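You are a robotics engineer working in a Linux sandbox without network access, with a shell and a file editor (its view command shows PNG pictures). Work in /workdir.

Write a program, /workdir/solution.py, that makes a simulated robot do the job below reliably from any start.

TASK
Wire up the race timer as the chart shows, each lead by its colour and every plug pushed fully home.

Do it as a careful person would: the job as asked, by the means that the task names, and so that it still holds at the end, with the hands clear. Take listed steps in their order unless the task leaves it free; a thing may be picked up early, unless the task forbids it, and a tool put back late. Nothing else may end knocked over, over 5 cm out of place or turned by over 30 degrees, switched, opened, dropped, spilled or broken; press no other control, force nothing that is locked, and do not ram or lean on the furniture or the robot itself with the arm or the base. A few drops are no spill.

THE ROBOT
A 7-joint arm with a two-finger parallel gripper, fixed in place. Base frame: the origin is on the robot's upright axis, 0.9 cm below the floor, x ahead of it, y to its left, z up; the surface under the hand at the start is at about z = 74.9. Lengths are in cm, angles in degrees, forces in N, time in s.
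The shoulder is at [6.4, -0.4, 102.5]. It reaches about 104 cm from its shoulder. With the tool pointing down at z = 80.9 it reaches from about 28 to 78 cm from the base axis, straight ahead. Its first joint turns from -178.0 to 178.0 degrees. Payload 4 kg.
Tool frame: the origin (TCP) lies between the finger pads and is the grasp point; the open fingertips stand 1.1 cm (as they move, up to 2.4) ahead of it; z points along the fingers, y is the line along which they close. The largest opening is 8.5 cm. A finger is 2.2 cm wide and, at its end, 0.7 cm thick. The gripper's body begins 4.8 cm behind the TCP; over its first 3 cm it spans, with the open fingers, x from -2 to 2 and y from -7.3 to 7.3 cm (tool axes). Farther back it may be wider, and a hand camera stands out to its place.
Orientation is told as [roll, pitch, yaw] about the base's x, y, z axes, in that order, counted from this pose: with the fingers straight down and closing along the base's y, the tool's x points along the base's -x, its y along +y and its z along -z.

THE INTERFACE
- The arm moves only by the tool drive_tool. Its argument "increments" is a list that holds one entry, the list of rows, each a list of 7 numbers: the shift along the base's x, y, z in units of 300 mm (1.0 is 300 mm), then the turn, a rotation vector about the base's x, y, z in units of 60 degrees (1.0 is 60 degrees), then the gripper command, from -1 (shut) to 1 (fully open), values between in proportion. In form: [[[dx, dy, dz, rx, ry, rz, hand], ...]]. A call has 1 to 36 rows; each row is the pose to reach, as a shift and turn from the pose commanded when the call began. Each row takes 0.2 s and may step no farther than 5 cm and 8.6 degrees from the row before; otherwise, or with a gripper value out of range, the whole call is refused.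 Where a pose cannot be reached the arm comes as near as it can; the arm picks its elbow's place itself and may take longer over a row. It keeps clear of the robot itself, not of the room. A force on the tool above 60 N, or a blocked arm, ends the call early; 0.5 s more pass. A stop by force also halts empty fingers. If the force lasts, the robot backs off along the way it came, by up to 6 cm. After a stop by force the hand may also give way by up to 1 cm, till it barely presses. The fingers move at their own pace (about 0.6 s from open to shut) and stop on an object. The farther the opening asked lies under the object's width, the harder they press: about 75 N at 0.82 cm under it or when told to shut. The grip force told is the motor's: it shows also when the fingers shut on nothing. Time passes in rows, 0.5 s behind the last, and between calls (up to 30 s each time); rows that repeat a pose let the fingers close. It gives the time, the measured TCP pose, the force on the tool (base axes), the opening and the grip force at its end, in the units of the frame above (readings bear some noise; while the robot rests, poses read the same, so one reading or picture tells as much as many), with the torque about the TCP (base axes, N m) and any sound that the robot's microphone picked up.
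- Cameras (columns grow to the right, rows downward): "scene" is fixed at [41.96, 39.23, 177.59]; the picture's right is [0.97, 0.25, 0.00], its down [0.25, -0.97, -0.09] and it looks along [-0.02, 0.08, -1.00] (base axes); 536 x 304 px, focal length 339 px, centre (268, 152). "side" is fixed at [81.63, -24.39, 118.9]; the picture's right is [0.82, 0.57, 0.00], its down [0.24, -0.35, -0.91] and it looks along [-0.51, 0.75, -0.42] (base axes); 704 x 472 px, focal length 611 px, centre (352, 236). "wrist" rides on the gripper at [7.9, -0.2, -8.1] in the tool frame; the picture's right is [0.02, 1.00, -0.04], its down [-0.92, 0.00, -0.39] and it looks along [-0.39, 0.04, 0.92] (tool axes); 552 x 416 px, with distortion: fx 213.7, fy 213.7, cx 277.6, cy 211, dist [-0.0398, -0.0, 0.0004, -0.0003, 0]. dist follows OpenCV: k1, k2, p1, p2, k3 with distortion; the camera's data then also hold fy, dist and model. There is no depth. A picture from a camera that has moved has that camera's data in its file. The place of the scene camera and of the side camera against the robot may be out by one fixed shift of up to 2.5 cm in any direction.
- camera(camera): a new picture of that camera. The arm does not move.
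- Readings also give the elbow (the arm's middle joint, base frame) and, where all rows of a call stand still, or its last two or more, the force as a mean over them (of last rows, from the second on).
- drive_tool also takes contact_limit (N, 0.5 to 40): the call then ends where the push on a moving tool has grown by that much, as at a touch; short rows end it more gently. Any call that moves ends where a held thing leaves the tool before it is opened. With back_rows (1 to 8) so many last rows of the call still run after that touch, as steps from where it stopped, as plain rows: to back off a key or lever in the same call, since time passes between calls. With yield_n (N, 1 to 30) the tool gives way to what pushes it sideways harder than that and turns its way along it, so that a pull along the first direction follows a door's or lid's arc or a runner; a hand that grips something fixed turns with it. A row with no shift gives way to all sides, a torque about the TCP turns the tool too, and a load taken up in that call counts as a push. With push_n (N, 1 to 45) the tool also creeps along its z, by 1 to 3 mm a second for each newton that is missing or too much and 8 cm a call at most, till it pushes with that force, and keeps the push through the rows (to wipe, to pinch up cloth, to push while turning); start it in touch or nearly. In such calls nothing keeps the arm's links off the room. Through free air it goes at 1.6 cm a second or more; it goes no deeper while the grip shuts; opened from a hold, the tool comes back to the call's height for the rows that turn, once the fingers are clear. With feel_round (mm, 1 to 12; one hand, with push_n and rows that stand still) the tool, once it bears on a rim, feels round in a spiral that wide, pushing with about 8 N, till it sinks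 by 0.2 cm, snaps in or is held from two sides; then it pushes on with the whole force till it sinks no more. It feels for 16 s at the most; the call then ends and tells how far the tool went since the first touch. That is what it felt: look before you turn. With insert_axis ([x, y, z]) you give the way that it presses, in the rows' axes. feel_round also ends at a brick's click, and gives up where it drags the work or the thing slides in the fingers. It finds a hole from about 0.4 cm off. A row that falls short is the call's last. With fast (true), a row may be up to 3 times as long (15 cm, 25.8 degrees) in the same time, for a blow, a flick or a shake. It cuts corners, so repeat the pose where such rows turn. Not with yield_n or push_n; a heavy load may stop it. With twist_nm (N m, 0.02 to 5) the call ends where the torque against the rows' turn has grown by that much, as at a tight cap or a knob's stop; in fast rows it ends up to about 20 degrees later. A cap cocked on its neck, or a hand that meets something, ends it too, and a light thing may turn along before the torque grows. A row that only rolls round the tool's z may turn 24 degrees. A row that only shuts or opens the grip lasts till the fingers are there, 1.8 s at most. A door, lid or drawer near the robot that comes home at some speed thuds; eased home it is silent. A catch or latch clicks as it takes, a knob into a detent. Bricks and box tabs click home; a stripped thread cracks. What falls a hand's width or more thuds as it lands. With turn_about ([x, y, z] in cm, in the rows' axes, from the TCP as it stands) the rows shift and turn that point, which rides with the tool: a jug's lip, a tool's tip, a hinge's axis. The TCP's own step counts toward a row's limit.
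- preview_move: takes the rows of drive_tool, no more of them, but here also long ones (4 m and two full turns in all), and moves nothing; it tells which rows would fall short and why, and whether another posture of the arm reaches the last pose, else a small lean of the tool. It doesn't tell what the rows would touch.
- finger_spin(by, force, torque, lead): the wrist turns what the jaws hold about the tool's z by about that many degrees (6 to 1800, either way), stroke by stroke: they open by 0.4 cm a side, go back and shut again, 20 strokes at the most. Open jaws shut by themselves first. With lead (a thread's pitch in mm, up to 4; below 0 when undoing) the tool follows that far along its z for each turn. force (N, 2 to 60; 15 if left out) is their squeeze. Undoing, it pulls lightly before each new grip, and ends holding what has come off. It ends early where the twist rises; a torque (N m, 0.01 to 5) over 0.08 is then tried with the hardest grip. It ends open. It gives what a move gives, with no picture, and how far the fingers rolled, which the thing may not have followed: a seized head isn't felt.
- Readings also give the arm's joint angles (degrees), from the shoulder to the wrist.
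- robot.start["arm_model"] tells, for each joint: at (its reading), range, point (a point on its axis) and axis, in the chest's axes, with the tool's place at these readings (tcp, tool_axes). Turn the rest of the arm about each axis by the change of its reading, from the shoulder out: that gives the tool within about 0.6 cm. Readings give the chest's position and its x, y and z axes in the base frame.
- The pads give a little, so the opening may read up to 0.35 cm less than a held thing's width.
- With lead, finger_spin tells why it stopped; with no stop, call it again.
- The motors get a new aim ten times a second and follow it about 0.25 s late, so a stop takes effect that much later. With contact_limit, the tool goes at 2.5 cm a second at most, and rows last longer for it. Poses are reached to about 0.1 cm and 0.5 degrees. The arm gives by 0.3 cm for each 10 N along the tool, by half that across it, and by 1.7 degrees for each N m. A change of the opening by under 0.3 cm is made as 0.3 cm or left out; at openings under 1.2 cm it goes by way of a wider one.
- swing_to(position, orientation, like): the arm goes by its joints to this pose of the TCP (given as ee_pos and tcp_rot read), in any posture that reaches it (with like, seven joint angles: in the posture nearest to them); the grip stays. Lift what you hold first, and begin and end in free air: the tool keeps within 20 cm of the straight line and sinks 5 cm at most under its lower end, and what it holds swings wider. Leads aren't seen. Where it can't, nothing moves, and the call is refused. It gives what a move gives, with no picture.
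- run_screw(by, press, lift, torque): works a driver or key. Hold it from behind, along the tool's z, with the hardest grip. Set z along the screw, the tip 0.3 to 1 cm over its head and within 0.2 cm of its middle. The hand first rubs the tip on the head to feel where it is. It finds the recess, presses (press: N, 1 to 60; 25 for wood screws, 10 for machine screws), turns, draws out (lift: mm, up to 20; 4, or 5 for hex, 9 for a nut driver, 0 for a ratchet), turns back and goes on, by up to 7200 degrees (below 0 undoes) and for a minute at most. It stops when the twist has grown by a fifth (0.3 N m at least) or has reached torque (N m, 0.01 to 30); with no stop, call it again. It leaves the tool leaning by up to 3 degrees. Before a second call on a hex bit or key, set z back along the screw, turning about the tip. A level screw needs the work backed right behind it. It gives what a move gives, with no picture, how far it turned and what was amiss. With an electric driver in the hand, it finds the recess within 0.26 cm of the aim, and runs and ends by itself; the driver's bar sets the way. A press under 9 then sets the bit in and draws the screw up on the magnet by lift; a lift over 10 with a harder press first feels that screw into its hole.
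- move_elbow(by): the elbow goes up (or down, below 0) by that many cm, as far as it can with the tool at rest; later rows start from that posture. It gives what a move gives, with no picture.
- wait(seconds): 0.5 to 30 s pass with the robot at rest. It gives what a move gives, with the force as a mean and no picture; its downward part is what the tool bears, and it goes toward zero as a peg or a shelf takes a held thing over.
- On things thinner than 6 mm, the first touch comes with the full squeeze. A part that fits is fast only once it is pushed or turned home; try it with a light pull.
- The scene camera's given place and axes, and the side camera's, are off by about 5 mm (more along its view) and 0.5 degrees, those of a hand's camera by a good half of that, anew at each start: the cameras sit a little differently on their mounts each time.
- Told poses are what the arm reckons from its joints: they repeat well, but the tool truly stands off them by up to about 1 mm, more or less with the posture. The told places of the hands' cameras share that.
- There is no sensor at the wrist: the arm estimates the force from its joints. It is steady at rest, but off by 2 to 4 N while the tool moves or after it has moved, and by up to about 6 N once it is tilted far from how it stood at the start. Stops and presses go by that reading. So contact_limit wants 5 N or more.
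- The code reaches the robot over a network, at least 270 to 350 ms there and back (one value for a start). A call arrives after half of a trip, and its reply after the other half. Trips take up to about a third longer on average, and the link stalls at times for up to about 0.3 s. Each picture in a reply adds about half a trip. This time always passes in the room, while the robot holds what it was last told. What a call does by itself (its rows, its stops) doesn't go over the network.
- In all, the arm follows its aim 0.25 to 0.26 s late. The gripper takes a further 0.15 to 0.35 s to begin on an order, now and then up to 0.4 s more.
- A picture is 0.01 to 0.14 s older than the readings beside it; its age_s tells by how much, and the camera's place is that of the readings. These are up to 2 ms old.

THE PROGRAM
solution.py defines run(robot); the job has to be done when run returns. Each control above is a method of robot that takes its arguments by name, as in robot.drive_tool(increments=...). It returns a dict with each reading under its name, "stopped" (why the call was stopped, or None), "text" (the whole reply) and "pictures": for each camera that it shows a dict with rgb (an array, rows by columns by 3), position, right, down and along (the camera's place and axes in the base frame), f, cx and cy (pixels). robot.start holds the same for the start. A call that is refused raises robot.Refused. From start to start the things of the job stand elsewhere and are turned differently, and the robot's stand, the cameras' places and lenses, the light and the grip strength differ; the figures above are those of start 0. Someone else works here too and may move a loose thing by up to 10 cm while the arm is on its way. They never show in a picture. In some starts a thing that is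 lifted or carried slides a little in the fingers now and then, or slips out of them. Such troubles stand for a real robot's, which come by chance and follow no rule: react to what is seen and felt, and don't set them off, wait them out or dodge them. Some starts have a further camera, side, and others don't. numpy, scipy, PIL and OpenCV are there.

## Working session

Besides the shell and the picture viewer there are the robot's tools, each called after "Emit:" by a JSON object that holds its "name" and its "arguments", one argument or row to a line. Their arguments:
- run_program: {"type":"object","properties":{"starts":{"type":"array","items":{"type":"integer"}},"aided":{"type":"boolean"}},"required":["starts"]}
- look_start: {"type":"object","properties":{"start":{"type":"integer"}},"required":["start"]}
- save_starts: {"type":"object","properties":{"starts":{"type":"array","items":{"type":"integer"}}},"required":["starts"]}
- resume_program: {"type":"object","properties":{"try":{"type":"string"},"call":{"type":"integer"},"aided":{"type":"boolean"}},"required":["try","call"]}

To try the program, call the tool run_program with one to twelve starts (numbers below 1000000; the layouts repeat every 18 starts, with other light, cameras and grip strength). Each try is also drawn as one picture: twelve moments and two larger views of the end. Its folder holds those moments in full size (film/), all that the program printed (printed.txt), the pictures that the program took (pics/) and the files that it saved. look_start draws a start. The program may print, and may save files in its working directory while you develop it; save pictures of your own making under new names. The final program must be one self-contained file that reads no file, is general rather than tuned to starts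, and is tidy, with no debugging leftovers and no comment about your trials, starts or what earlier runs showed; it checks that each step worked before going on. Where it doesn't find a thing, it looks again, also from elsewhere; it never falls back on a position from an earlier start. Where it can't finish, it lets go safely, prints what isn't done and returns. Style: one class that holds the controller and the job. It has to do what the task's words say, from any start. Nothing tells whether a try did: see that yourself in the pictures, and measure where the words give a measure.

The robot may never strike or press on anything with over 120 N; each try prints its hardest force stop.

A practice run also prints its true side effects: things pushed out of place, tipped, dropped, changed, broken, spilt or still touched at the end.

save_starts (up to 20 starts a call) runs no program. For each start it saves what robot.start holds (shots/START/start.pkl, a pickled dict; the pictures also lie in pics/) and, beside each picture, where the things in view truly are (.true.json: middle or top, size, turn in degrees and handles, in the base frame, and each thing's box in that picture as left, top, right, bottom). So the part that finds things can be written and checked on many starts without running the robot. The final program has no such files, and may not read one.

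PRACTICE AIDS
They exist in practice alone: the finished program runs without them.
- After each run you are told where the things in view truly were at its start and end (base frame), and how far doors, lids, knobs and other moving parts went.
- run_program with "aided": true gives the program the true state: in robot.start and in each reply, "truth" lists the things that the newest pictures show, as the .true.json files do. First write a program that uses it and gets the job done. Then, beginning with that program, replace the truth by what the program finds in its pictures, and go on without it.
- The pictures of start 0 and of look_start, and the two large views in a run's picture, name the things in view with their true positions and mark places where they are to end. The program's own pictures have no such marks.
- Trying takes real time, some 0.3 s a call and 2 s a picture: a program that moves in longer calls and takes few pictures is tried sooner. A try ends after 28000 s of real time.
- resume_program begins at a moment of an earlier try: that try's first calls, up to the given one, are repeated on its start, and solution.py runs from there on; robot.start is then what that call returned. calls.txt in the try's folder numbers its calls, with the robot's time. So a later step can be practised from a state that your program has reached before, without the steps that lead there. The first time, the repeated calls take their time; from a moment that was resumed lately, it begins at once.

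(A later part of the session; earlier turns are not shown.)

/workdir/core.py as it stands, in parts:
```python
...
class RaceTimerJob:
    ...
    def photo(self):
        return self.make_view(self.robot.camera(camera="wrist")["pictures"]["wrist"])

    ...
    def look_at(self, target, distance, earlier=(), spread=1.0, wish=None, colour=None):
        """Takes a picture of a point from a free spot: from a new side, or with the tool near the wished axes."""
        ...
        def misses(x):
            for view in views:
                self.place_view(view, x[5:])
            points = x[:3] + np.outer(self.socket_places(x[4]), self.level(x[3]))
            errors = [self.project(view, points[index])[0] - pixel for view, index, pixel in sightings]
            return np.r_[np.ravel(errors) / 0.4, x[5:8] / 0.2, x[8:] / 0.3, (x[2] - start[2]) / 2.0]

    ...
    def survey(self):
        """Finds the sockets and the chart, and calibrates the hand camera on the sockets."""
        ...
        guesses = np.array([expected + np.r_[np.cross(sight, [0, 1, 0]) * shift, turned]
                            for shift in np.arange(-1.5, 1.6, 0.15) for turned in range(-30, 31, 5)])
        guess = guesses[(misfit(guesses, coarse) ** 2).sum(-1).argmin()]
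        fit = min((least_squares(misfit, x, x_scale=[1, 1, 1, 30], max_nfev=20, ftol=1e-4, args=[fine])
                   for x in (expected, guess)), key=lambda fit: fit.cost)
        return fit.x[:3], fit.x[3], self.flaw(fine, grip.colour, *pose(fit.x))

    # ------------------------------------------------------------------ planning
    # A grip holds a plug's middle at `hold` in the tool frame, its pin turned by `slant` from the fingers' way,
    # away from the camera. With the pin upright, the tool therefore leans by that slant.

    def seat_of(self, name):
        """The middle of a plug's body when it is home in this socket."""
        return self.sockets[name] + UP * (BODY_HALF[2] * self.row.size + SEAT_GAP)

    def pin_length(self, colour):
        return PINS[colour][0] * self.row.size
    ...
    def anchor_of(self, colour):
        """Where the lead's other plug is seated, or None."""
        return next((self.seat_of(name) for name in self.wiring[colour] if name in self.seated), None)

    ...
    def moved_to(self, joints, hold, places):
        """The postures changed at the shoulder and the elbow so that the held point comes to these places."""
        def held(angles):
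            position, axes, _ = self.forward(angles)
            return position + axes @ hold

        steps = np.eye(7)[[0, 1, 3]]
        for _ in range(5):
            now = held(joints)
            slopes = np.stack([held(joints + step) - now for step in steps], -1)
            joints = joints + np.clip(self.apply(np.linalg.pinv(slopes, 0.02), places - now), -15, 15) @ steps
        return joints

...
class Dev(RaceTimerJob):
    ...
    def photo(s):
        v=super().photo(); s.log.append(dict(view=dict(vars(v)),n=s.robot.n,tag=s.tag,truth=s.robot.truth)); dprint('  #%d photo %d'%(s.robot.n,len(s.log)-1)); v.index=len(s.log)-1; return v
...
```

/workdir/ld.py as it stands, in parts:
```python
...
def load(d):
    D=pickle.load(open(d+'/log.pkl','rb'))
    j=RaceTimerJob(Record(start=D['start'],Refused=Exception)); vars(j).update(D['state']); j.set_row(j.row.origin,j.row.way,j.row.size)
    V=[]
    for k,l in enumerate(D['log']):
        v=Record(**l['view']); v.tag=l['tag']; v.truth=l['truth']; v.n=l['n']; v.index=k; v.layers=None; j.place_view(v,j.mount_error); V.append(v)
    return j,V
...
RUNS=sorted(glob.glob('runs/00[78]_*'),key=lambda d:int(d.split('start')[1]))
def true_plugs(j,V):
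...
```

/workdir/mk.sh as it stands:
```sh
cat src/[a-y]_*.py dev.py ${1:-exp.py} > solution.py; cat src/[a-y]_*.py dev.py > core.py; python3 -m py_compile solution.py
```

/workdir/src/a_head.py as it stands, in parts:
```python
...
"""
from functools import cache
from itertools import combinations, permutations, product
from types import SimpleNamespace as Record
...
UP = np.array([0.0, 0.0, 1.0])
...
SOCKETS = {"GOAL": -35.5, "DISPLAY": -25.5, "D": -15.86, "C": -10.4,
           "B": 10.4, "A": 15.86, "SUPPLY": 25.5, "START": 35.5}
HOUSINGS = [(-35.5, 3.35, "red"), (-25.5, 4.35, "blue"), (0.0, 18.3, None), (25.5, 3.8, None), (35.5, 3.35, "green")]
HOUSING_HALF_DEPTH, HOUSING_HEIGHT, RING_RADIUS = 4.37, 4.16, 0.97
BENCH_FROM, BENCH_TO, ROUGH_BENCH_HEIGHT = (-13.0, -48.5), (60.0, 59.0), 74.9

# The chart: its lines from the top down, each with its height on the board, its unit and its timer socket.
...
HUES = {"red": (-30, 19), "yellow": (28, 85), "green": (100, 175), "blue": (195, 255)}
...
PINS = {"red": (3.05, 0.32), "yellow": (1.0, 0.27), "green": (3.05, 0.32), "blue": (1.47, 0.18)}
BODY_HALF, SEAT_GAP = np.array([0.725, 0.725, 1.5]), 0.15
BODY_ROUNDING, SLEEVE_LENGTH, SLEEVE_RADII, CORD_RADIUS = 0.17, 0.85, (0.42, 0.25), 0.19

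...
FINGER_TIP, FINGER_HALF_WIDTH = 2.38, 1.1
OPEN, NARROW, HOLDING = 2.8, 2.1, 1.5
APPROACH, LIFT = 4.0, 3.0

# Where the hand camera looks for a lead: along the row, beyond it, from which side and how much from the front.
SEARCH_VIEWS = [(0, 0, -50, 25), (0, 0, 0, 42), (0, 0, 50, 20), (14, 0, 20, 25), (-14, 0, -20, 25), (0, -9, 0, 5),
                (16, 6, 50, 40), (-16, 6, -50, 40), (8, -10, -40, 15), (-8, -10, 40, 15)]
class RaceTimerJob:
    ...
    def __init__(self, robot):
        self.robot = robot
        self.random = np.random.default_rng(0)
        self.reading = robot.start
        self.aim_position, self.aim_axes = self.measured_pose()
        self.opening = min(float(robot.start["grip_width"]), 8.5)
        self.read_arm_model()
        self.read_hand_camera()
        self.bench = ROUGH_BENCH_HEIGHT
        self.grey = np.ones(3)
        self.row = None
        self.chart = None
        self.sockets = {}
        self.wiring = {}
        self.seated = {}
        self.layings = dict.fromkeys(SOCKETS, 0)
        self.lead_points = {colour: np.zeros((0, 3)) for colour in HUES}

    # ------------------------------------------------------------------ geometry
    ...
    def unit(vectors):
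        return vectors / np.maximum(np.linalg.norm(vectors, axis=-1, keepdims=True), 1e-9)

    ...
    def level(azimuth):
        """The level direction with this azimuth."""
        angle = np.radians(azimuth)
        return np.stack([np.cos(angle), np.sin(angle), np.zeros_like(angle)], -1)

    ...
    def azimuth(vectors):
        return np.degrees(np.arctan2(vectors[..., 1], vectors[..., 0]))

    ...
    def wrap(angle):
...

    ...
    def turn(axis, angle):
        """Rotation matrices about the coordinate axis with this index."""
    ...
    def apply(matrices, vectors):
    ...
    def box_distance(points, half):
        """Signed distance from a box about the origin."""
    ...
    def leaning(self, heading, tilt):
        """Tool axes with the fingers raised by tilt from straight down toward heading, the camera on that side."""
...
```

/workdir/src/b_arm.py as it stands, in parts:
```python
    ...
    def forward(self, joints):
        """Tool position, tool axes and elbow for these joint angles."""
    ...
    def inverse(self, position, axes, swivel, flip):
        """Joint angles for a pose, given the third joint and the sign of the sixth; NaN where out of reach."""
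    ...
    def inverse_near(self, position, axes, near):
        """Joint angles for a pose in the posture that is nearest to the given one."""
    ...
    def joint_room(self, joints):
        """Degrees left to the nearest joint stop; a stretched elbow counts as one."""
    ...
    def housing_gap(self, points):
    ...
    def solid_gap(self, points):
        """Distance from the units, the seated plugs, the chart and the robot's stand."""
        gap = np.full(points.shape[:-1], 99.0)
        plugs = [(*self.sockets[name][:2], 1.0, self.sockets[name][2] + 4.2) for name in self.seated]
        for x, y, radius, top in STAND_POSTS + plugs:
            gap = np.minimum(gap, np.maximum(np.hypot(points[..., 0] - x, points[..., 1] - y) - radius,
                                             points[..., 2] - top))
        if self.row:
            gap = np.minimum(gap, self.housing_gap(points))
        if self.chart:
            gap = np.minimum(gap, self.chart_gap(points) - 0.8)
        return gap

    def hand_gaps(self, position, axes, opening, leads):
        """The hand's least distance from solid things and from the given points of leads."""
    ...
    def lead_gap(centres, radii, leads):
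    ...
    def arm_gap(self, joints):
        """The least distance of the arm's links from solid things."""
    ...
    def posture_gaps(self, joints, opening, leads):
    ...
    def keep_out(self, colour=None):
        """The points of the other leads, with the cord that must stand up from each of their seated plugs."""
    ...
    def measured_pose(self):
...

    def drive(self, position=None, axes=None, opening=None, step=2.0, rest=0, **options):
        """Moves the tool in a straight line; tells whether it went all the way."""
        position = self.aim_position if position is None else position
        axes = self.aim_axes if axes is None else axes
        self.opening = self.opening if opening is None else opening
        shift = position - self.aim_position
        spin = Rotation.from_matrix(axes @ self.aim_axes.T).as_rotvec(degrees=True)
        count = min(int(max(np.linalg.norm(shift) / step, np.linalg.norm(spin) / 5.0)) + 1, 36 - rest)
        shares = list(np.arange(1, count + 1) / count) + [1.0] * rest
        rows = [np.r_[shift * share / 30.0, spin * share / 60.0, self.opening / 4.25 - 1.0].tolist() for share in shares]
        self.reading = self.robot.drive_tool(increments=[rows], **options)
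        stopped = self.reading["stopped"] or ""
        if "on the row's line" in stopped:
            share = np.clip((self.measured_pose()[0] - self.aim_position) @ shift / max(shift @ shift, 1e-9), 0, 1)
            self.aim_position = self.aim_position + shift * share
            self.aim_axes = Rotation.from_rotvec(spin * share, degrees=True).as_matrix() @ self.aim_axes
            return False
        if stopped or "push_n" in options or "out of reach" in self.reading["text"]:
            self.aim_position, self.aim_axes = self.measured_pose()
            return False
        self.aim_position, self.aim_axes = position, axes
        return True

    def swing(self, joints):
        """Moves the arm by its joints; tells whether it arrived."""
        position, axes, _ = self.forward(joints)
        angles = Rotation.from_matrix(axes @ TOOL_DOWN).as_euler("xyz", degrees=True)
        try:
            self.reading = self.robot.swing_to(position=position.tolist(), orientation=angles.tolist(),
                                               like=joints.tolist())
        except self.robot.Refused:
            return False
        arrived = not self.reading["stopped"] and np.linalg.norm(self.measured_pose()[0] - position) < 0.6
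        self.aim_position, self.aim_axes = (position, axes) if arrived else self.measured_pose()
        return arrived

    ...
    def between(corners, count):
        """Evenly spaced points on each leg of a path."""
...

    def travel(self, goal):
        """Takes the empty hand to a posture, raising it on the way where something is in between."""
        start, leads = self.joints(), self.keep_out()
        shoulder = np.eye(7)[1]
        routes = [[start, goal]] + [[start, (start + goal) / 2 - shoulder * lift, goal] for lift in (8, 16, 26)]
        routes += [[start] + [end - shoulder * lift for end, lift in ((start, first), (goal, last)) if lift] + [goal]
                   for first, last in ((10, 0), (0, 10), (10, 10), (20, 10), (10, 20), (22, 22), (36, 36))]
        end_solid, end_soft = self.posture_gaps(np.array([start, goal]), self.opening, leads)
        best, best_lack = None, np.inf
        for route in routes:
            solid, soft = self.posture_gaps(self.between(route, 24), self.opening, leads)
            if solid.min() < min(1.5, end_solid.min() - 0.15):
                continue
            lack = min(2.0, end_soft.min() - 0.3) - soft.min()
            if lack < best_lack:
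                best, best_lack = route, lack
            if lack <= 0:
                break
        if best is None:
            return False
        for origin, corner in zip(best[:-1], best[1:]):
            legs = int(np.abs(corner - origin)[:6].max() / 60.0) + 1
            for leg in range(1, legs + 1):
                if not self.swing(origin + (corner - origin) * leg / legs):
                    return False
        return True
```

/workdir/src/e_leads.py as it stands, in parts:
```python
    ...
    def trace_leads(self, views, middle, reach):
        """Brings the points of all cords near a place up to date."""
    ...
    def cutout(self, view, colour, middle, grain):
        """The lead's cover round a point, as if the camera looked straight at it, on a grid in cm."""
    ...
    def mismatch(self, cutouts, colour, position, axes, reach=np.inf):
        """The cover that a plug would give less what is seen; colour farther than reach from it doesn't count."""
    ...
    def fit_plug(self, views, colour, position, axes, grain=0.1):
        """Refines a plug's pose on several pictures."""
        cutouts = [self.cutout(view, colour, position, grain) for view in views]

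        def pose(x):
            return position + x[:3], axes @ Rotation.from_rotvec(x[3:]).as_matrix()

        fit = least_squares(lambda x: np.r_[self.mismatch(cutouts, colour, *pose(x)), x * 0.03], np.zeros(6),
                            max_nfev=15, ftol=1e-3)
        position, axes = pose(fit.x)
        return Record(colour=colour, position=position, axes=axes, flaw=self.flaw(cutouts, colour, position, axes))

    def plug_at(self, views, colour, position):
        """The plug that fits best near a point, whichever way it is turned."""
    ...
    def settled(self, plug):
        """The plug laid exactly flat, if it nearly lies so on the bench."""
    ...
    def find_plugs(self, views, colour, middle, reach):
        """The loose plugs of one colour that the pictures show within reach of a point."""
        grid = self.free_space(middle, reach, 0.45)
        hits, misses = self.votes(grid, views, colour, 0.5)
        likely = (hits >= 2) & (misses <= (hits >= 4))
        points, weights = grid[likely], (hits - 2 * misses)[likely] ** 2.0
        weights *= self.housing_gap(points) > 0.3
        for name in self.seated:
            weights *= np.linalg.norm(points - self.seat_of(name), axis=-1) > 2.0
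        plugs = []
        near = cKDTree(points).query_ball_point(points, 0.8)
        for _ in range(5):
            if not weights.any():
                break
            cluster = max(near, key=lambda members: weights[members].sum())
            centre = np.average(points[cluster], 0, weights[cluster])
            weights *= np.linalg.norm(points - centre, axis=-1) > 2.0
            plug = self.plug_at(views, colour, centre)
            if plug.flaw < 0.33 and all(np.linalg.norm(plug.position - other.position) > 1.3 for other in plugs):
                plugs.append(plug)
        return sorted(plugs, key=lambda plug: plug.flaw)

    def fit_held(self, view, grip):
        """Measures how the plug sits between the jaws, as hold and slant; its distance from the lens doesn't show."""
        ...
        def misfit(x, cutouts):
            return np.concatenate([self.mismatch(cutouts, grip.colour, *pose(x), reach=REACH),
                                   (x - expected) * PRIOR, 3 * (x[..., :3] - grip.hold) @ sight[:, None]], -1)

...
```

```bash
cd /workdir && mkdir -p old && cp -r src old/src1 && python3 - <<'EOF'
s=open('src/a_head.py').read()
s=s.replace("from functools import cache\nfrom itertools import combinations, permutations, product","from itertools import combinations, permutations, product")
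s=s.replace("= 0.17, 0.85","= 0.26, 0.85")
s=s.replace("BENCH_FROM, BENCH_TO, ROUGH_BENCH_HEIGHT = (-13.0, -48.5), (60.0, 59.0), 74.9","BENCH_FROM, BENCH_TO, ROUGH_BENCH_HEIGHT = (-13.0, -48.5), (60.0, 59.0), 74.9\nROOM_FROM, ROOM_TO = (-90.0, -75.0), (58.0, 61.0)")
s=s.replace("""        self.layings = dict.fromkeys(SOCKETS, 0)
""","""        self.seated_axes = {}
        self.sounds = []
        self.layings = dict.fromkeys(SOCKETS, 0)
""")
open('src/a_head.py','w').write(s)

s=open('src/e_leads.py').read()
s=s.replace("reach=REACH","reach=0.7").replace("(x - expected) * PRIOR, 3 * (x[..., :3] - grip.hold) @ sight[:, None]], -1)","(x - expected) * [0.15, 0.5, 0.15, 0.01],\n                                   3 * (x[..., :3] - grip.hold) @ sight[:, None]], -1)")
s=s.replace('''        for name in self.seated:
            weights *= np.linalg.norm(points - self.seat_of(name), axis=-1) > 2.0
        plugs = []
''','''        plugs, taken = [], [self.seat_of(name) for name in self.seated]
        for seat in taken:
            weights *= np.linalg.norm(points - seat, axis=-1) > 2.0
''').replace('''            if plug.flaw < 0.33 and all(np.linalg.norm(plug.position - other.position) > 1.3 for other in plugs):
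                plugs.append(plug)
''','''            if plug.flaw < 0.33 and all(np.linalg.norm(plug.position - other) > 1.3 for other in taken):
                plugs.append(plug)
                taken.append(plug.position)
''')
open('src/e_leads.py','w').write(s)

s=open('src/b_arm.py').read()
s=s.replace('''"""Distance from the units, the seated plugs, the chart and the robot's stand."""''','''"""Distance from the units, the seated plugs, the chart, the walls and the robot's stand."""''')
s=s.replace('''            gap = np.minimum(gap, self.housing_gap(points))
''','''            local = (points - self.row.origin) @ self.row.axes[:, :2]
            gap = np.min([gap, self.housing_gap(points), np.minimum(local - ROOM_FROM, ROOM_TO - local).min(-1)], 0)
''')
s=s.replace('''    def drive(self, position=None''','''    def force(self):
        return np.array(self.reading["wrist_force"], float)

    def take_reading(self, reading):
        self.reading = reading
        self.sounds += [sound for sound in ("pop", "snap") if sound in str(reading.get("heard"))]

    def drive(self, position=None''')
s=s.replace("self.reading = self.robot.drive_tool(increments=[rows], **options)","self.take_reading(self.robot.drive_tool(increments=[rows], **options))")
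s=s.replace('''            self.reading = self.robot.swing_to(position=position.tolist(), orientation=angles.tolist(),
                                               like=joints.tolist())''','''            self.take_reading(self.robot.swing_to(position=position.tolist(), orientation=angles.tolist(),
                                                  like=joints.tolist()))''')
a=s.index("    def travel")
s=s[:a]+'''    def travel(self, goal):
        """Takes the empty hand to a posture, by a detour where something is in between."""
        start, leads = self.joints(), self.keep_out()
        shoulder, halfway = np.eye(7)[1], (start + goal) / 2
        routes = [[start, goal]] + [[start, halfway - shoulder * lift, goal] for lift in (8, 16, 26)]
        routes += [[start] + [end - shoulder * lift for end, lift in ((start, first), (goal, last)) if lift] + [goal]
                   for first, last in ((10, 0), (0, 10), (10, 10), (20, 10), (10, 20), (22, 22))]
        routes += [[start, start - shoulder * 15, halfway - shoulder * 25 + detour, goal - shoulder * 15, goal]
                   for detour in self.random.normal(size=(30, 7)) * [25, 10, 0, 20, 0, 0, 0]]
        end_solid, end_soft = self.posture_gaps(np.array([start, goal]), self.opening, leads)
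        best, best_lack = None, np.inf
        for route in routes:
            joints = self.between(route, 24)
            solid, soft = self.posture_gaps(joints, self.opening, leads)
            beyond = np.maximum(np.abs(joints[:, None] - [start, goal]).max(-1) - 5.0, 0.0) * 0.1
            if (self.joint_room(joints).min() < min(2.0, self.joint_room(start))
                    or (solid < np.minimum((end_solid - 0.15 + beyond).min(-1), 1.5)).any()):
                continue
            lack = (np.minimum((end_soft - 0.3 + beyond).min(-1), 2.0) - soft).max()
            if lack < best_lack - 0.2:
                best, best_lack = route, lack
            if lack <= 0:
                break
        if best is None:
            return False
        for origin, corner in zip(best[:-1], best[1:]):
            stops = np.linspace(origin, corner, int(np.abs(corner - origin)[:6].max() / 60.0) + 2)
            for last, stop in zip(stops[:-1], stops[1:]):
                if not self.swing(stop):
                    self.swing(last)
                    return False
        return True

'''
open('src/b_arm.py','w').write(s)
EOF
grep -n "combinations\|permutations" src/*.py | cut -c1-120
cat > src/f_plan.py <<'EOF'
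    # ------------------------------------------------------------------ planning
    # A grip holds a plug's middle at `hold` in the tool frame, its pin turned by `slant` from the fingers' way,
    # away from the camera. With the pin upright, the tool therefore leans by that slant.

    def seat_of(self, name):
        """The middle of a plug's body when it is home in this socket."""
        return self.sockets[name] + UP * (BODY_HALF[2] * self.row.size + SEAT_GAP)

    def pin_length(self, colour):
        return PINS[colour][0] * self.row.size

    def carry_height(self, colour):
        return self.seat_of("A")[2] + self.pin_length(colour) + 1.3

    def anchor_of(self, colour):
        """Where the lead's other plug is seated, or None."""
        return next((self.seat_of(name) for name in self.wiring[colour] if name in self.seated), None)

    def span_of(self, colour):
        return np.linalg.norm(np.subtract(*(self.sockets[name] for name in self.wiring[colour])))

    def postures(self, positions, axes):
        """For each row of positions with the same axes: the joint angles in six postures, and what each costs."""
        joints = np.array([self.inverse(positions, axes[:, None], swivel, flip)
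                           for swivel in (0.0, -30.0, 30.0) for flip in (1, -1)])
        room, spread = self.joint_room(joints).min(-1), np.ptp(joints, axis=2).max(-1)
        costs = (0.03 * np.abs(joints[..., 0, 2]) + 0.012 * np.abs(joints[..., 0, 4]) + 0.3 * np.maximum(12 - room, 0)
                 + 0.04 * spread)
        usable = (room > 3) & (spread < 90)
        usable[usable] = self.arm_gap(joints[usable]).min(-1) > 0.5
        return joints, np.where(usable, costs, np.inf)

    def grips(self, plug, slants, opening, shifts):
        """The ways in which the plug can be taken with this opening."""
        side, roll, slant, shift = np.array(list(product((0, 90, 180, 270), (0, -12, 12, -24, 24), slants, shifts))).T
        axes = plug.axes @ self.turn(2, side + roll) @ self.turn(1, slant)
        position = plug.position + np.outer(shift, plug.axes[:, 2]) - axes[..., 2] * 1.5
        lowest = (position[:, 2] + axes[:, 2, 2] * FINGER_TIP - np.abs(axes[:, 2, 0]) * FINGER_HALF_WIDTH
                  - np.abs(axes[:, 2, 1]) * (opening / 2 + 0.6))
        on_housing = self.housing_gap(np.array([*plug.position[:2], self.bench + 1.0])) < 0
        floor = self.row.origin[2] if on_housing else self.bench
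        upward = UP - axes[..., 1] * axes[:, 2, 1:2]
        position += upward * (np.maximum(floor + 0.18 - lowest, 0) / np.maximum(upward[:, 2], 0.05))[:, None]
        hold = self.apply(np.swapaxes(axes, 1, 2), plug.position - position)
        face = np.array(list(product(np.linspace(-0.55, 0.55, 8), [0.0], np.linspace(-1.3, 1.3, 14))))
        face = hold[:, None] + face @ self.turn(1, slant)
        touching = ((np.abs(face[..., 0]) < FINGER_HALF_WIDTH) & (face[..., 2] < FINGER_TIP)).mean(-1)
        costs = 0.12 * np.abs(roll) + 2 * np.abs(shift) + 25 * np.maximum(0.55 - touching, 0) + 2 * (OPEN - opening)
        keep = (touching > 0.2) & (axes[:, 2, 2] < -0.1)
        position, axes, slant, hold, costs = position[keep], axes[keep], slant[keep], hold[keep], costs[keep]

        stops = np.stack([position - axes[..., 2] * back for back in np.linspace(0, APPROACH, 5)]
                         + [position + UP * LIFT], 1)
        own, others = self.lead_points[plug.colour], self.keep_out(plug.colour)
        own = own[self.box_distance((own - plug.position) @ plug.axes, BODY_HALF + [0, 0, 0.8]) > 0.7]
        solid, soft = self.hand_gaps(stops[:, :5], axes[:, None], opening, np.vstack([own, others]))
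        lifted, hooked = self.hand_gaps(stops[:, 5:], axes[:, None], HOLDING, others)
        solid = np.minimum(solid.min(-1), lifted.min(-1))
        costs += (8 * np.maximum(0.6 - solid, 0) + 10 * np.clip(0.4 - soft.min(-1), 0, 1.5)
                  + 3 * np.clip(0.4 - hooked.min(-1), 0, 1.5) + np.where(solid > 0.1, 0, np.inf))
        joints, posture_costs = self.postures(stops[:, [0, 4, 5]], axes)
        costs = costs + posture_costs
        return [Record(plug=plug, colour=plug.colour, position=position[k], axes=axes[k], slant=slant[k], hold=hold[k],
                       opening=opening, before=joints[i, k, 1], after=joints[i, k, 2], cost=costs[i, k])
                for i, k in np.argwhere(np.isfinite(costs))]

    def best_grips(self, plug, slant_costs, count, shifts=(0, -0.4, 0.4)):
        """So many good grips that differ from each other, the best first."""
        grips = [grip for opening in (OPEN, NARROW) for grip in self.grips(plug, slant_costs, opening, shifts)]
        for grip in grips:
            grip.cost += slant_costs[grip.slant]
        chosen = []
        for grip in sorted(grips, key=lambda grip: grip.cost):
            if len(chosen) < count and all(grip.slant != other.slant or np.abs(grip.after - other.after).max() > 70
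                                           for other in chosen):
                chosen.append(grip)
        return chosen

    def seating_goals(self, grip, name):
        """The postures from which a gripped plug could go into a socket, and what each costs."""
        colour = grip.colour
        seat, anchor = self.seat_of(name), self.anchor_of(colour)
        headings = np.arange(-180.0, 180, 5)
        axes = self.leaning(self.row.heading + headings, grip.slant)
        home = seat - axes @ grip.hold
        # The plug is first held where the camera sees it well, which is not over a housing of its own colour.
        painted = any(paint == colour and place == SOCKETS[name] for place, _, paint in HOUSINGS)
        waiting = home + UP * (self.pin_length(colour) + 1.3) + self.level(self.row.heading + headings) * 6.0 * painted
        stops = np.stack([waiting, home + UP * self.pin_length(colour), home, home - axes[..., 2] * RETREAT], 1)
        joints, costs = self.postures(stops, axes)
        cords = [self.keep_out(colour)] + ([] if anchor is None else [anchor + np.outer((3, 5, 7), UP)])
        solid, soft = (gaps.min(-1) for gaps in self.hand_gaps(stops, axes[:, None], OPEN, np.vstack(cords)))
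        costs += (6 * np.maximum(0.8 - solid, 0) + np.where(solid > 0.2, 0, np.inf) + 3 * np.clip(1.2 - soft, 0, 4)
                  + 0.01 * np.abs(headings) + 0.06 * np.maximum(np.abs(headings) - 80, 0))
        if anchor is None:
            # The stiff cord swings its other plug to the side on which it leaves the hand: best behind the row.
            side = np.sign((grip.plug.tether - grip.position) @ grip.axes[:, 1])
            askew = np.abs(self.wrap(self.azimuth(side * axes[..., 1]) - self.row.heading))
            costs += np.maximum(askew - 35, 0) / self.span_of(colour)
        return joints[:, :, 0][np.isfinite(costs)], costs[np.isfinite(costs)]

    def laying_goals(self, grip):
        """The postures from which a gripped plug could be laid where it is easy to take, and what each costs."""
        plug, count, uniform = grip.plug, 1200, self.random.uniform
        anchor = self.anchor_of(plug.colour)
        ends = sorted(SOCKETS[name] for name in self.wiring[plug.colour])
        spots = np.c_[uniform(7, 22, count), uniform(ends[0] - 10, ends[1] + 10, count), np.zeros(count)]
        places = self.row.origin + spots @ self.row.axes.T
        places[:, 2] = self.bench + (4.5 if plug.on_cord else BODY_HALF[0] * self.row.size)
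        if anchor is not None:
            span = max(np.linalg.norm(plug.position - anchor), 0 if plug.on_cord else self.span_of(plug.colour) + 2.5)
            reach = np.sqrt(max(span ** 2 - (anchor[2] - places[0, 2]) ** 2, 1.0))
            offsets = (places - anchor) * [1, 1, 0]
            places -= self.unit(offsets) * np.maximum(np.linalg.norm(offsets, axis=-1, keepdims=True) - reach, 0)
        headings = uniform(-180, 180, count)
        lying = self.turn(2, headings + 180) @ self.turn(1, 90.0)
        axes = lying @ self.turn(2, 0.0 if grip.slant > 0 else 180.0) @ self.turn(1, grip.slant)
        down = places - axes @ grip.hold
        lowest = down[0, 2] + axes[0, 2, 2] * FINGER_TIP - abs(axes[0, 2, 0]) * FINGER_HALF_WIDTH
        down[:, 2] += max(0.1, self.bench + 0.2 - lowest)
        joints, costs = self.postures(np.stack([down + UP * LIFT, down, down - axes[..., 2] * RETREAT], 1), axes)
        again = lying @ self.turn(1, 65.0)
        retake = places - again[..., 2] * 2.2
        outward = self.azimuth(places - self.shoulder)
        farthest = retake + self.level(outward) * 2.5 - again[..., 2] * APPROACH
        costs += self.postures(np.stack([retake, farthest], 1), again)[1].min(0)
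        others = self.keep_out(plug.colour)
        for position, tool in ((down, axes), (retake, again)):
            solid, soft = self.hand_gaps(position, tool, OPEN, others)
            costs += np.where(solid > 0.1, 0, np.inf) + 4 * np.clip(1.5 - soft, 0, 3)
        line = places[:, None] + lying[:, None, :, 2] * np.linspace(-3, 1.5 + self.pin_length(plug.colour), 6)[:, None]
        costs += (4 * np.clip(1.0 - self.lead_gap(line, 0.8, others), 0, 3)
                  + 3 * np.maximum(3.5 - self.solid_gap(line).min(-1), 0)
                  + 0.2 * np.linalg.norm(places - plug.position, axis=-1) + 0.025 * np.abs(self.wrap(headings - outward)))
        if anchor is not None:
            costs += 0.1 * np.maximum(np.abs(self.wrap(headings - self.azimuth(anchor - places))) - 50, 0)
        good = np.isfinite(costs) & (costs <= costs.min() + 12)
        return joints[:, :, 0][good], costs[good]

    def cord_costs(self, grip, places, axes):
        """What it costs that the hand turns on these ways (rows of poses), above all if its cord gets wound round it."""
        plug = grip.plug
        ways = self.apply(np.swapaxes(axes, -1, -2), plug.tether - places)
        ways = np.concatenate([np.broadcast_to((plug.bight - plug.position) @ grip.axes, ways[:, :1].shape), ways], 1)
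        open_side = self.turn(1, 135 - abs(grip.slant))[:, 2] * [np.sign(grip.slant), 1, 1]
        wound = np.abs(np.degrees(np.unwrap(np.arctan2(ways[..., 1], ways @ open_side))))[:, 1:]
        winding = (0.15 * np.maximum(wound[:, -1] - 95, 0) + 2 * np.maximum(wound[:, -1] - 160, 0)
                   + 0.3 * np.maximum(wound.max(-1) - np.maximum(wound[:, 0], 150), 0))
        steps = np.arccos(np.clip(((axes[:, 1:] * axes[:, :-1]).sum((-1, -2)) - 1) / 2, -1, 1))
        return winding * (0.1 if self.anchor_of(grip.colour) is None else 1) + 0.025 * np.degrees(steps.sum(-1))

    def moved_to(self, joints, hold, places):
        """The postures changed at the shoulder and the elbow so that the held point comes to these places."""
        def held(angles):
            position, axes, _ = self.forward(angles)
            return position + axes @ hold

        steps = np.eye(7)[[0, 1, 3]]
        for _ in range(5):
            now = held(joints)
            slopes = np.stack([held(joints + step) - now for step in steps], -1)
            joints = joints + np.clip(self.apply(np.linalg.pinv(slopes, 0.02), places - now), -15, 15) @ steps
        return joints

    def route_costs(self, routes, grip):
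        """Rates routes (rows of postures) for carrying a plug; a route that costs 100 or more can't be taken."""
        shares = np.linspace(0, 1, 6)[:, None]
        joints = (routes[:, :-1, None] * (1 - shares) + routes[:, 1:, None] * shares).reshape(len(routes), -1, 7)
        leads = self.keep_out(grip.colour)
        leads = leads[leads[:, 2] > self.bench + 2.0]
        solid, soft = self.posture_gaps(joints, HOLDING, leads)
        position, axes, _ = self.forward(joints)
        places, pin = position + axes @ grip.hold, axes @ self.turn(1, -grip.slant)[:, 2]
        plug = places[..., None, :] + pin[..., None, :] * np.linspace(-1, 0.9 + self.pin_length(grip.colour), 4)[:, None]
        room = np.minimum(self.solid_gap(plug), plug[..., 2] - self.bench).min(-1) - 0.8
        solid = np.minimum(solid, room + np.maximum(0.2 - room[:, :1], 0) * (np.arange(room.shape[1]) < 4))
        soft = np.minimum(soft, self.lead_gap(plug, 0.8, leads))
        costs = (40 * np.maximum(np.minimum(solid[:, [0, -1]].min(-1), 1.0) - solid.min(-1), 0)
                 + 30 * np.maximum(1.0 - solid, 0).mean(-1) + np.where(solid[:, 1:].min(-1) < 0, 100, 0)
                 + 3 * np.clip(1.5 - soft.min(-1), 0, 4) + 6 * np.clip(1.5 - soft, 0, 4).mean(-1)
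                 + 0.25 * np.linalg.norm(np.diff(places, axis=1), axis=-1).sum(-1)
                 - 0.2 * np.linalg.norm(places[:, -1] - places[:, 0], axis=-1)
                 + 1.5 * np.maximum(places[..., 2].max(-1) - self.carry_height(grip.colour) - 2.0, 0)
                 + 0.012 * np.abs(np.diff(routes, axis=1)).max(-1).sum(-1) + self.cord_costs(grip, places, axes)
                 + np.where(self.joint_room(routes[:, 1:]).min(-1) > 2, 0, 500))
        anchor = self.anchor_of(grip.colour)
        if anchor is not None:
            spans = np.linalg.norm(places - anchor, axis=-1)
            strain = np.maximum(spans.max(-1) - spans[:, [0, -1]].max(-1) - 0.7, 0)
            costs += 5 * strain + 10 * strain ** 2 + 1.5 * np.maximum(0.75 * spans[:, [0, -1]].min(-1) - spans.min(-1), 0)
        return costs

    def plan_route(self, grip, goal):
        """Postures by which a lifted plug gets to the goal, low and clear of things, and what that route costs."""
        start = grip.after
        position, axes, _ = self.forward(np.array([start, goal]))
        first, last = np.c_[position + axes @ grip.hold, [0.0, 1.0]]
        legs = int(np.clip(max(np.abs(goal - start)[:6].max() / 30, np.linalg.norm(last - first) / 6) + 1, 3, 8))
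        t = np.linspace(0, 1, legs + 1)[:, None]
        blend = np.hstack([(1 - t) ** 3, 3 * t * (1 - t) ** 2, 3 * t * t * (1 - t), t ** 3])
        guide = np.linspace(first, last, 4)
        guide[1:3, 2] = self.carry_height(grip.colour) + 1.0
        for width in (1.0, 1.0, 0.7, 0.5, 0.3):
            guides = np.tile(guide, (40, 1, 1))
            guides[1:, 1:3] += self.random.normal(size=(39, 2, 4)) * [5.0, 5.0, 2.5, 0.3] * width
            curves = blend @ guides
            routes = self.moved_to(start + (goal - start) * np.clip(curves[..., 3:], 0, 1), grip.hold, curves[..., :3])
            costs = self.route_costs(routes, grip)
            guide = guides[costs.argmin()]
        return routes[costs.argmin()], costs.min()

    def best_move(self, grips, goals_of):
        """The best grip together with the route to one of its goals, or None."""
        shares, drafts, moves = np.linspace(0, 1, 10)[:, None], [], []
        for grip in grips:
            goals, costs = goals_of(grip)
            if len(goals):
                position, axes, _ = self.forward(grip.after + (goals[:, None] - grip.after) * shares)
                places = position + axes @ grip.hold
                places = places[:, :1] + (places[:, -1:] - places[:, :1]) * shares
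                guesses = costs + self.cord_costs(grip, places, axes) + 0.012 * np.abs(goals - grip.after).max(-1)
                best = guesses.argmin()
                drafts.append((grip.cost + guesses[best], grip.cost + costs[best], grip, goals[best]))
        for guess, cost, grip, goal in sorted(drafts, key=lambda draft: draft[0])[:8]:
            if len(moves) >= 4 or any(move.cost < guess + 4 for move in moves):
                break
            route, route_cost = self.plan_route(grip, goal)
            if route_cost < 100:
                moves.append(Record(grip=grip, route=route, cost=cost + route_cost, socket=None))
        return min(moves, key=lambda move: move.cost, default=None)

    def note_cord(self, plug):
        """Notes to which side the plug's cord first runs (bight) and from where it pulls (tether)."""
        points = np.vstack([self.lead_points[plug.colour], plug.position - plug.axes[:, 2] * 4.0])
        distances, anchor = np.linalg.norm(points - plug.position, axis=-1), self.anchor_of(plug.colour)
        plug.bight = points[(distances > 3.0) & (distances < 8.0)].mean(0)
        plug.tether = points.mean(0) if anchor is None else anchor + UP * 4.0

    def plan_laying(self, plug):
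        """The best way to take a plug and lay it where it is easy to take, or None."""
        self.note_cord(plug)
        slants = {sign * slant: 0.02 * abs(slant - 85) for slant in (50, 65, 80, 95, 110, 130) for sign in (1, -1)}
        return self.best_move(self.best_grips(plug, slants, 6, (0, -0.5, -1.0, 0.5)), self.laying_goals)

    def plan_move(self, plug, name):
        """The best way to put a plug into a socket or, where that is awkward, to lay it better first; or None."""
        self.note_cord(plug)
        seating = self.best_move(self.best_grips(plug, SLANT_COSTS, 30), lambda grip: self.seating_goals(grip, name))
        if seating:
            seating.socket = name
            if seating.cost < 22 + 12 * self.layings[name]:
                return seating
        laying = self.plan_laying(plug) if self.layings[name] < 4 else None
        return seating if seating and (not laying or seating.cost < laying.cost + 10) else laying

    def plan_cord_pull(self, colour, plug):
        """The best way to draw a plug that is hemmed in or hidden into the open by its cord, or None."""
        points, anchor = self.lead_points[colour], self.anchor_of(colour)
        if anchor is not None:
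            points = points[np.linalg.norm((points - anchor)[:, :2], axis=-1) > 5.0]
        if len(points) == 0:
            return None
        origin = points.mean(0) if anchor is None else anchor
        end = plug.position if plug else points[np.linalg.norm(points - origin, axis=-1).argmax()]
        remoteness = np.abs(np.linalg.norm(points - end, axis=-1) - self.random.uniform(3.5, 6.0))
        tried = []
        for point in points[np.argsort(remoteness)]:
            piece = points[np.linalg.norm(points - point, axis=-1) < 1.7]
            if len(piece) < 5 or len(tried) >= 8 or any(np.linalg.norm(point - other) < 1.5 for other in tried):
                continue
            spreads, ways = np.linalg.svd(piece - piece.mean(0), full_matrices=False)[1:]
            if spreads[1] < 0.55 * spreads[0]:
                tried.append(point)
                way = ways[0] if ways[0] @ (end - point) > 0 else -ways[0]
                axes = self.turn(2, self.azimuth(way)) @ self.turn(1, np.degrees(np.arccos(way[2])))
                move = self.plan_laying(Record(colour=colour, position=piece.mean(0), axes=axes, on_cord=True))
                if move:
                    return move
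        return None

EOF
cat > src/g_job.py <<'EOF'
    # ------------------------------------------------------------------ finding a plug

    def open_sockets(self, colour):
        return [name for name in self.wiring[colour] if name not in self.seated]

    def locate(self, colour):
        """Looks for the lead's loose plugs, from more and more places until they are all found."""
        wanted, anchor = len(self.open_sockets(colour)), self.anchor_of(colour)
        middle = np.mean([self.sockets[name] for name in self.wiring[colour]], 0) + self.row.away * 13
        if anchor is not None and self.span_of(colour) < 15:
            middle = anchor + self.row.away * 8
        middle[2] = self.bench + 1.0
        views, plugs = [], []
        for aside, beyond, turned, tilt in SEARCH_VIEWS:
            target = middle + self.row.way * aside + self.row.away * beyond
            wish = self.leaning(self.row.heading + turned / 2, tilt) @ self.turn(0, turned / 2)
            views.append(self.look_at(target, 27, spread=0.3, wish=wish))
            if len(views) >= 3:
                plugs = self.find_plugs(views, colour, middle, 34)[:wanted]
                if len(plugs) == wanted or (plugs and len(views) >= 5):
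                    break
        self.trace_leads(views, middle, 30)
        return plugs, views

    def inspect(self, plug, views):
        """Measures a plug anew from close by, which adds to the views; gives None if it isn't there."""
        earlier = len(views) - 2
        for _ in range(1 if plug.flat else 2):
            views.append(self.look_at(plug.position, 18, views[earlier:], spread=0.5, colour=plug.colour))
        plug = self.plug_at(views, plug.colour, plug.position)
        self.trace_leads(views, plug.position, 14)
        return plug if plug.flaw < 0.33 else None

    def still_there(self, plug):
        """Tells from a new picture whether the plug lies as it was measured."""
        cutouts = [self.cutout(self.photo(), plug.colour, plug.position, 0.1)]
        shifts = np.array(list(product(np.arange(-1.2, 1.3, 0.2), repeat=2))) @ cutouts[0].axes.T[:2]
        costs = (self.mismatch(cutouts, plug.colour, plug.position + shifts, plug.axes, reach=0.7) ** 2).sum(-1)
        here = costs[np.linalg.norm(shifts, axis=-1) < 0.3].min()
        return here < min(costs.min() + 0.25, 1.5)

    def guess_cord(self, colour):
        """Replaces what was seen of a lead that has been moved by the room that its cord may now take up."""
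        tops = [self.sockets[name] + UP * 8.0 for name in self.wiring[colour] if name in self.seated]
        if len(tops) == 1:
            tops.append(tops[0] + self.row.away * 9.0 - UP * 3.0)
        if tops:
            around = np.vstack([np.zeros(3), np.eye(3), -np.eye(3)[:2]]) * 2.5
            self.lead_points[colour] = (self.between(tops, 10)[:, None] + around).reshape(-1, 3)

    # ------------------------------------------------------------------ handling a plug

    def holding(self, grip):
        """Whether the jaws have the plug between them; a cord is too thin to be told from nothing."""
        return grip.plug.on_cord or 1.0 < self.reading["grip_width"] < 1.85

    def close_on(self, grip):
        """Brings the jaws round the plug and shuts them; tells whether they hold it."""
        if not self.travel(grip.before) or not (grip.plug.on_cord or self.still_there(grip.plug)):
            return False
        if grip.opening != self.opening:
            self.drive(opening=grip.opening)
        self.drive(grip.position + grip.axes[:, 2] * 0.25 * grip.plug.on_cord, grip.axes, step=0.4, contact_limit=9)
        if np.linalg.norm(self.aim_position - grip.position) < 0.35:
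            self.drive(opening=0.0)
        if self.opening == 0.0 and self.holding(grip):
            return True
        self.let_go()
        return False

    def let_go(self):
        """Opens the jaws and draws them back."""
        self.drive(opening=NARROW if self.hand_gaps(self.aim_position, self.aim_axes, OPEN, [])[0] < 0.1 else OPEN)
        self.drive(self.aim_position - self.aim_axes[:, 2] * RETREAT, step=0.5, contact_limit=15)
        if self.opening != OPEN:
            self.drive(opening=OPEN)

    def carry(self, move):
        """Lifts the plug and takes it along its route; where that fails, it is put back."""
        self.drive(self.aim_position + UP * LIFT, step=1.0)
        for passed, joints in enumerate(move.route[1:], 1):
            if not (self.holding(move.grip) and self.swing(joints) and self.holding(move.grip)):
                self.lay_down(move.grip, move.route[:passed][::-1])
                return False
        return True

    def lay_down(self, grip, route=()):
        """Takes the plug along a route, if it is still in the hand, lowers it and lets go."""
        if all(self.holding(grip) and self.swing(joints) for joints in route) and self.holding(grip):
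            self.drive(self.aim_position - UP * LIFT, step=0.4, contact_limit=8)
        self.let_go()

    def follow_slide(self, grip):
        """Looks at the held plug and brings the grip up to date if the plug has moved between the jaws."""
        hold, slant, flaw = self.fit_held(self.photo(), grip)
        hold[1] = 0.0
        if flaw < 0.35 and (np.linalg.norm(hold - grip.hold) > 0.18 or abs(slant - grip.slant) > 8):
            grip.hold = hold
            grip.slant = slant if abs(slant - grip.slant) > 4 else grip.slant

    def press(self, grip, idle, limit):
        """Pushes down step by step, giving way sideways, until the plug is home or the push has reached the limit."""
        for _ in range(24):
            force = self.force() - idle
            needed = 15.0 if "snap" in self.sounds else limit
            if force[2] > needed or not self.holding(grip):
                break
            sideways = force * [0.02, 0.02, 0.0] * (force[2] > 6.0)
            self.drive(self.aim_position + sideways - UP * np.clip(0.035 * (needed + 4 - force[2]), 0.15, 0.5))
            if self.hand_gaps(*self.measured_pose(), HOLDING, [])[0] < -0.6:
                break
        self.drive(self.measured_pose()[0])
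        return "snap" in self.sounds

    def insert(self, grip, home, axes):
        """Lowers the held plug to where the tool has it home, feeling for the hole if need be; tells whether it took."""
        pin = self.pin_length(grip.colour)

        def on_rim():
            return self.measured_pose()[0][2] - home[2] > pin - 0.45

        self.drive(home + UP * (pin + 1.2), axes, step=1.0)
        self.aim_position, self.aim_axes = self.measured_pose()
        if not (self.drive(home + UP * (pin + 0.5), axes) and self.holding(grip)):
            return False
        idle = self.force()
        if self.press(grip, idle, 18):
            return True
        if on_rim() and self.holding(grip):
            self.drive(rest=5, push_n=12, feel_round=7, insert_axis=[0, 0, -1])
        if on_rim() or not self.holding(grip):
            return False
        if self.press(grip, idle, 46):
            return True
        # A plug that jams stands straight once it is let go.
        self.drive(opening=OPEN)
        self.drive(np.array([*home[:2], self.aim_position[2] + 0.3]), axes)
        self.drive(opening=0.0)
        return self.press(grip, idle, 50)

    def plug_in(self, move):
        """Puts the held plug into its socket and pushes it home; one that doesn't take is laid back."""
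        grip, name = move.grip, move.socket
        waiting, heading = (self.aim_position, self.aim_axes), self.azimuth(self.aim_axes[:, 2])
        self.sounds = [sound for sound in self.sounds if sound != "snap"]
        for ahead in (0.0, 0.6, -0.6):
            self.follow_slide(grip)
            axes = self.leaning(heading, grip.slant)
            home = self.seat_of(name) - axes @ grip.hold + self.level(heading) * ahead
            joints = self.inverse_near(home, axes, self.joints())
            if not (self.joint_room(joints) > 0 and self.posture_gaps(joints, HOLDING, [])[0] > -0.15):
                break
            if self.insert(grip, home, axes):
                self.seated[name] = grip.colour
                self.seated_axes[name] = axes @ self.turn(1, -grip.slant)
                self.let_go()
                return
            if not self.holding(grip):
                break
            self.drive(np.array([*self.aim_position[:2], waiting[0][2] + 0.5]), step=0.5)
            self.aim_position, self.aim_axes = self.measured_pose()
            self.drive(*waiting, step=1.0)
        self.lay_down(grip, move.route[-2::-1])

    def next_move(self, colour):
        """Looks at the lead and plans what to do with it next: the plug at the unit goes in first, if it can."""
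        names = self.open_sockets(colour)
        plugs, views = self.locate(colour)
        pairs = min((list(zip(plugs, order)) for order in permutations(names)),
                    key=lambda pairs: sum(((plug.position - self.sockets[name]) ** 2).sum() for plug, name in pairs))
        hemmed_in = None
        for plug, name in sorted(pairs, key=lambda pair: names.index(pair[1])):
            measured = self.inspect(plug, views)
            move = measured and self.plan_move(measured, name)
            if move:
                self.layings[name] += move.socket is None
                return move
            hemmed_in = hemmed_in or measured
        self.misses[colour] += 1
        if hemmed_in or self.misses[colour] > 1:
            return self.plan_cord_pull(colour, hemmed_in or next(iter(plugs), None))
        return None

    def serve(self, colour):
        """One attempt to get the lead's next plug in, or at least to where it can be taken better."""
        move = self.next_move(colour)
        if not move or not self.close_on(move.grip):
            return
        if self.carry(move):
            if move.socket:
                self.plug_in(move)
            else:
                self.lay_down(move.grip)
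        self.guess_cord(colour)

    # ------------------------------------------------------------------ the job

    def run(self):
        self.drive(opening=OPEN)
        if not self.survey():
            print("Not done: the timer's sockets or the chart were not found, so nothing is wired.")
            return
        # The short leads go first, as the long ones arch over them.
        for colour in sorted(self.wiring, key=self.span_of):
            for _ in range(9):
                if self.open_sockets(colour):
                    self.serve(colour)
        self.look_at(self.row.origin, 45, spread=0.2, wish=self.leaning(self.row.heading, 12))
        print("DONE", self.seated)

EOF
python3 - <<'EOF'
s=open('/workdir/src/a_head.py').read()
s=s.replace("APPROACH, LIFT = 4.0, 3.0\n","""APPROACH, LIFT, RETREAT = 4.0, 3.0, 4.0

# What it costs to plug in with the pin at each slant to the fingers: at a small one the camera is in the cord's way.
SLANT_COSTS = {30: 5.0, 40: 3.5, 50: 1.8, 58: 0.6, 65: 0.0, 72: 0.0, 78: 0.6, 83: 1.5, 88: 3.0}
""")
s=s.replace("""        self.layings = dict.fromkeys(SOCKETS, 0)
""","""        self.layings = dict.fromkeys(SOCKETS, 0)
        self.misses = dict.fromkeys(HUES, 0)
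""")
open('/workdir/src/a_head.py','w').write(s)
s=open('/workdir/src/e_leads.py').read()
s=s.replace("return Record(colour=colour, position=position, axes=axes, flaw=self.flaw(cutouts, colour, position, axes))","return Record(colour=colour, position=position, axes=axes, on_cord=False,\n                      flaw=self.flaw(cutouts, colour, position, axes))")
open('/workdir/src/e_leads.py','w').write(s)
EOF
cat > t13.py <<'EOF'
from ld import *
for d in RUNS[int(sys.argv[1])::2]:
    j,V=load(d); j.sounds=[]; j.layings=dict.fromkeys(SOCKETS,0); P=true_plugs(j,V)
    j.wiring={'yellow':('SUPPLY','A'),'blue':('DISPLAY','D'),'green':('START','B'),'red':('GOAL','C')}; j.seated={}
    j.lead_points={c:np.zeros((0,3)) for c in HUES}
    for c in HUES:
        a,b=[p for p in P if p.colour==c]; t=np.linspace(0,1,50)[:,None]
        j.lead_points[c]=(1-t)**3*a.position+3*t*(1-t)**2*(a.position-a.axes[:,2]*10)+3*t*t*(1-t)*(b.position-b.axes[:,2]*10)+t**3*b.position
    out=[];t0=time.time()
    for c,(u,tm) in j.wiring.items():
        p=max((p for p in P if p.colour==c),key=lambda p:p.position@(j.sockets[u]-j.sockets[tm])); p.on_cord=False; j.settled(p)
        m=j.plan_move(p,u)
        out.append('%s:'%c[0]+('NONE' if m is None else '%s %.0f s%d h%.0f'%('in' if m.socket else 'LAY',m.cost,m.grip.slant,j.wrap(j.azimuth(j.forward(m.route[-1])[1][:,1])+90-j.row.heading))))
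        j.seated[u]=c;j.seated[tm]=c; j.guess_cord(c)
    print(d[-7:],' | '.join(out),'%.0fs'%(time.time()-t0),flush=True)
EOF
export OMP_NUM_THREADS=1 OPENBLAS_NUM_THREADS=1; ./mk.sh; python3 t13.py 0 > o.txt 2>&1 & python3 t13.py 1; wait; cat o.txt
```

```text
src/a_head.py:6:from itertools import combinations, permutations, product
src/d_row.py:34:            for first, second in combinations(places, 2):
src/f_plan.py:104:        orders = [sum(pairs, ()) for colours in permutations(self.wiring)
src/f_plan.py:105:                  if not any(spans[a][0] < spans[b][0] and spans[b][1] < spans[a][1] for a, b in combi
src/f_plan.py:106:                  for pairs in product(*(permutations(self.wiring[colour]) for colour in colours))]
_start1 y:in 13 s78 h55 | b:in 13 s78 h-55 | g:LAY 9 s-95 h125 | r:in 14 s78 h0 4s
_start3 y:in 12 s78 h55 | b:NONE | g:LAY 8 s95 h-66 | r:in 19 s83 h-5 3s
_start5 y:in 15 s65 h75 | b:in 20 s72 h-125 | g:LAY 6 s95 h-39 | r:in 17 s72 h0 5s
_start7 y:in 14 s83 h55 | b:in 18 s83 h-10 | g:LAY 7 s95 h-72 | r:LAY 15 s110 h70 4s
_start9 y:in 12 s78 h55 | b:in 13 s78 h-55 | g:LAY 13 s110 h-72 | r:LAY 15 s110 h75 4s
start11 y:in 12 s78 h55 | b:in 12 s78 h-55 | g:LAY 8 s-95 h130 | r:in 14 s78 h10 4s
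start13 y:in 14 s65 h85 | b:in 16 s65 h-80 | g:LAY 9 s95 h20 | r:in 15 s78 h10 4s
start15 y:in 14 s65 h85 | b:in 15 s65 h-80 | g:in 19 s83 h10 | r:in 15 s78 h10 2s
start17 y:in 14 s78 h55 | b:in 13 s72 h-55 | g:LAY 24 s95 h-55 | r:in 14 s72 h10 4s
_start0 y:in 13 s83 h50 | b:in 20 s83 h5 | g:LAY 10 s95 h-72 | r:in 15 s83 h0 4s
_start2 y:LAY 8 s95 h114 | b:in 13 s78 h-55 | g:LAY 21 s95 h-63 | r:in 15 s83 h10 4s
_start4 y:LAY 11 s-110 h126 | b:in 13 s78 h-55 | g:LAY 15 s110 h-64 | r:in 14 s78 h5 4s
_start6 y:in 17 s83 h50 | b:in 19 s83 h0 | g:LAY 9 s-95 h-73 | r:LAY 12 s-110 h-116 5s
_start8 y:in 15 s78 h55 | b:in 14 s78 h-55 | g:LAY 11 s-95 h122 | r:LAY 8 s95 h-100 5s
start10 y:in 16 s65 h85 | b:in 16 s65 h-85 | g:in 16 s72 h0 | r:in 15 s78 h-5 3s
start12 y:in 16 s65 h85 | b:in 16 s65 h-80 | g:LAY 9 s80 h-41 | r:in 16 s78 h0 4s
start14 y:in 14 s65 h85 | b:in 16 s65 h-80 | g:LAY 6 s95 h25 | r:in 14 s72 h10 5s
start16 y:LAY 7 s95 h-57 | b:in 13 s78 h-55 | g:LAY 11 s95 h-74 | r:in 14 s78 h5 5s
```

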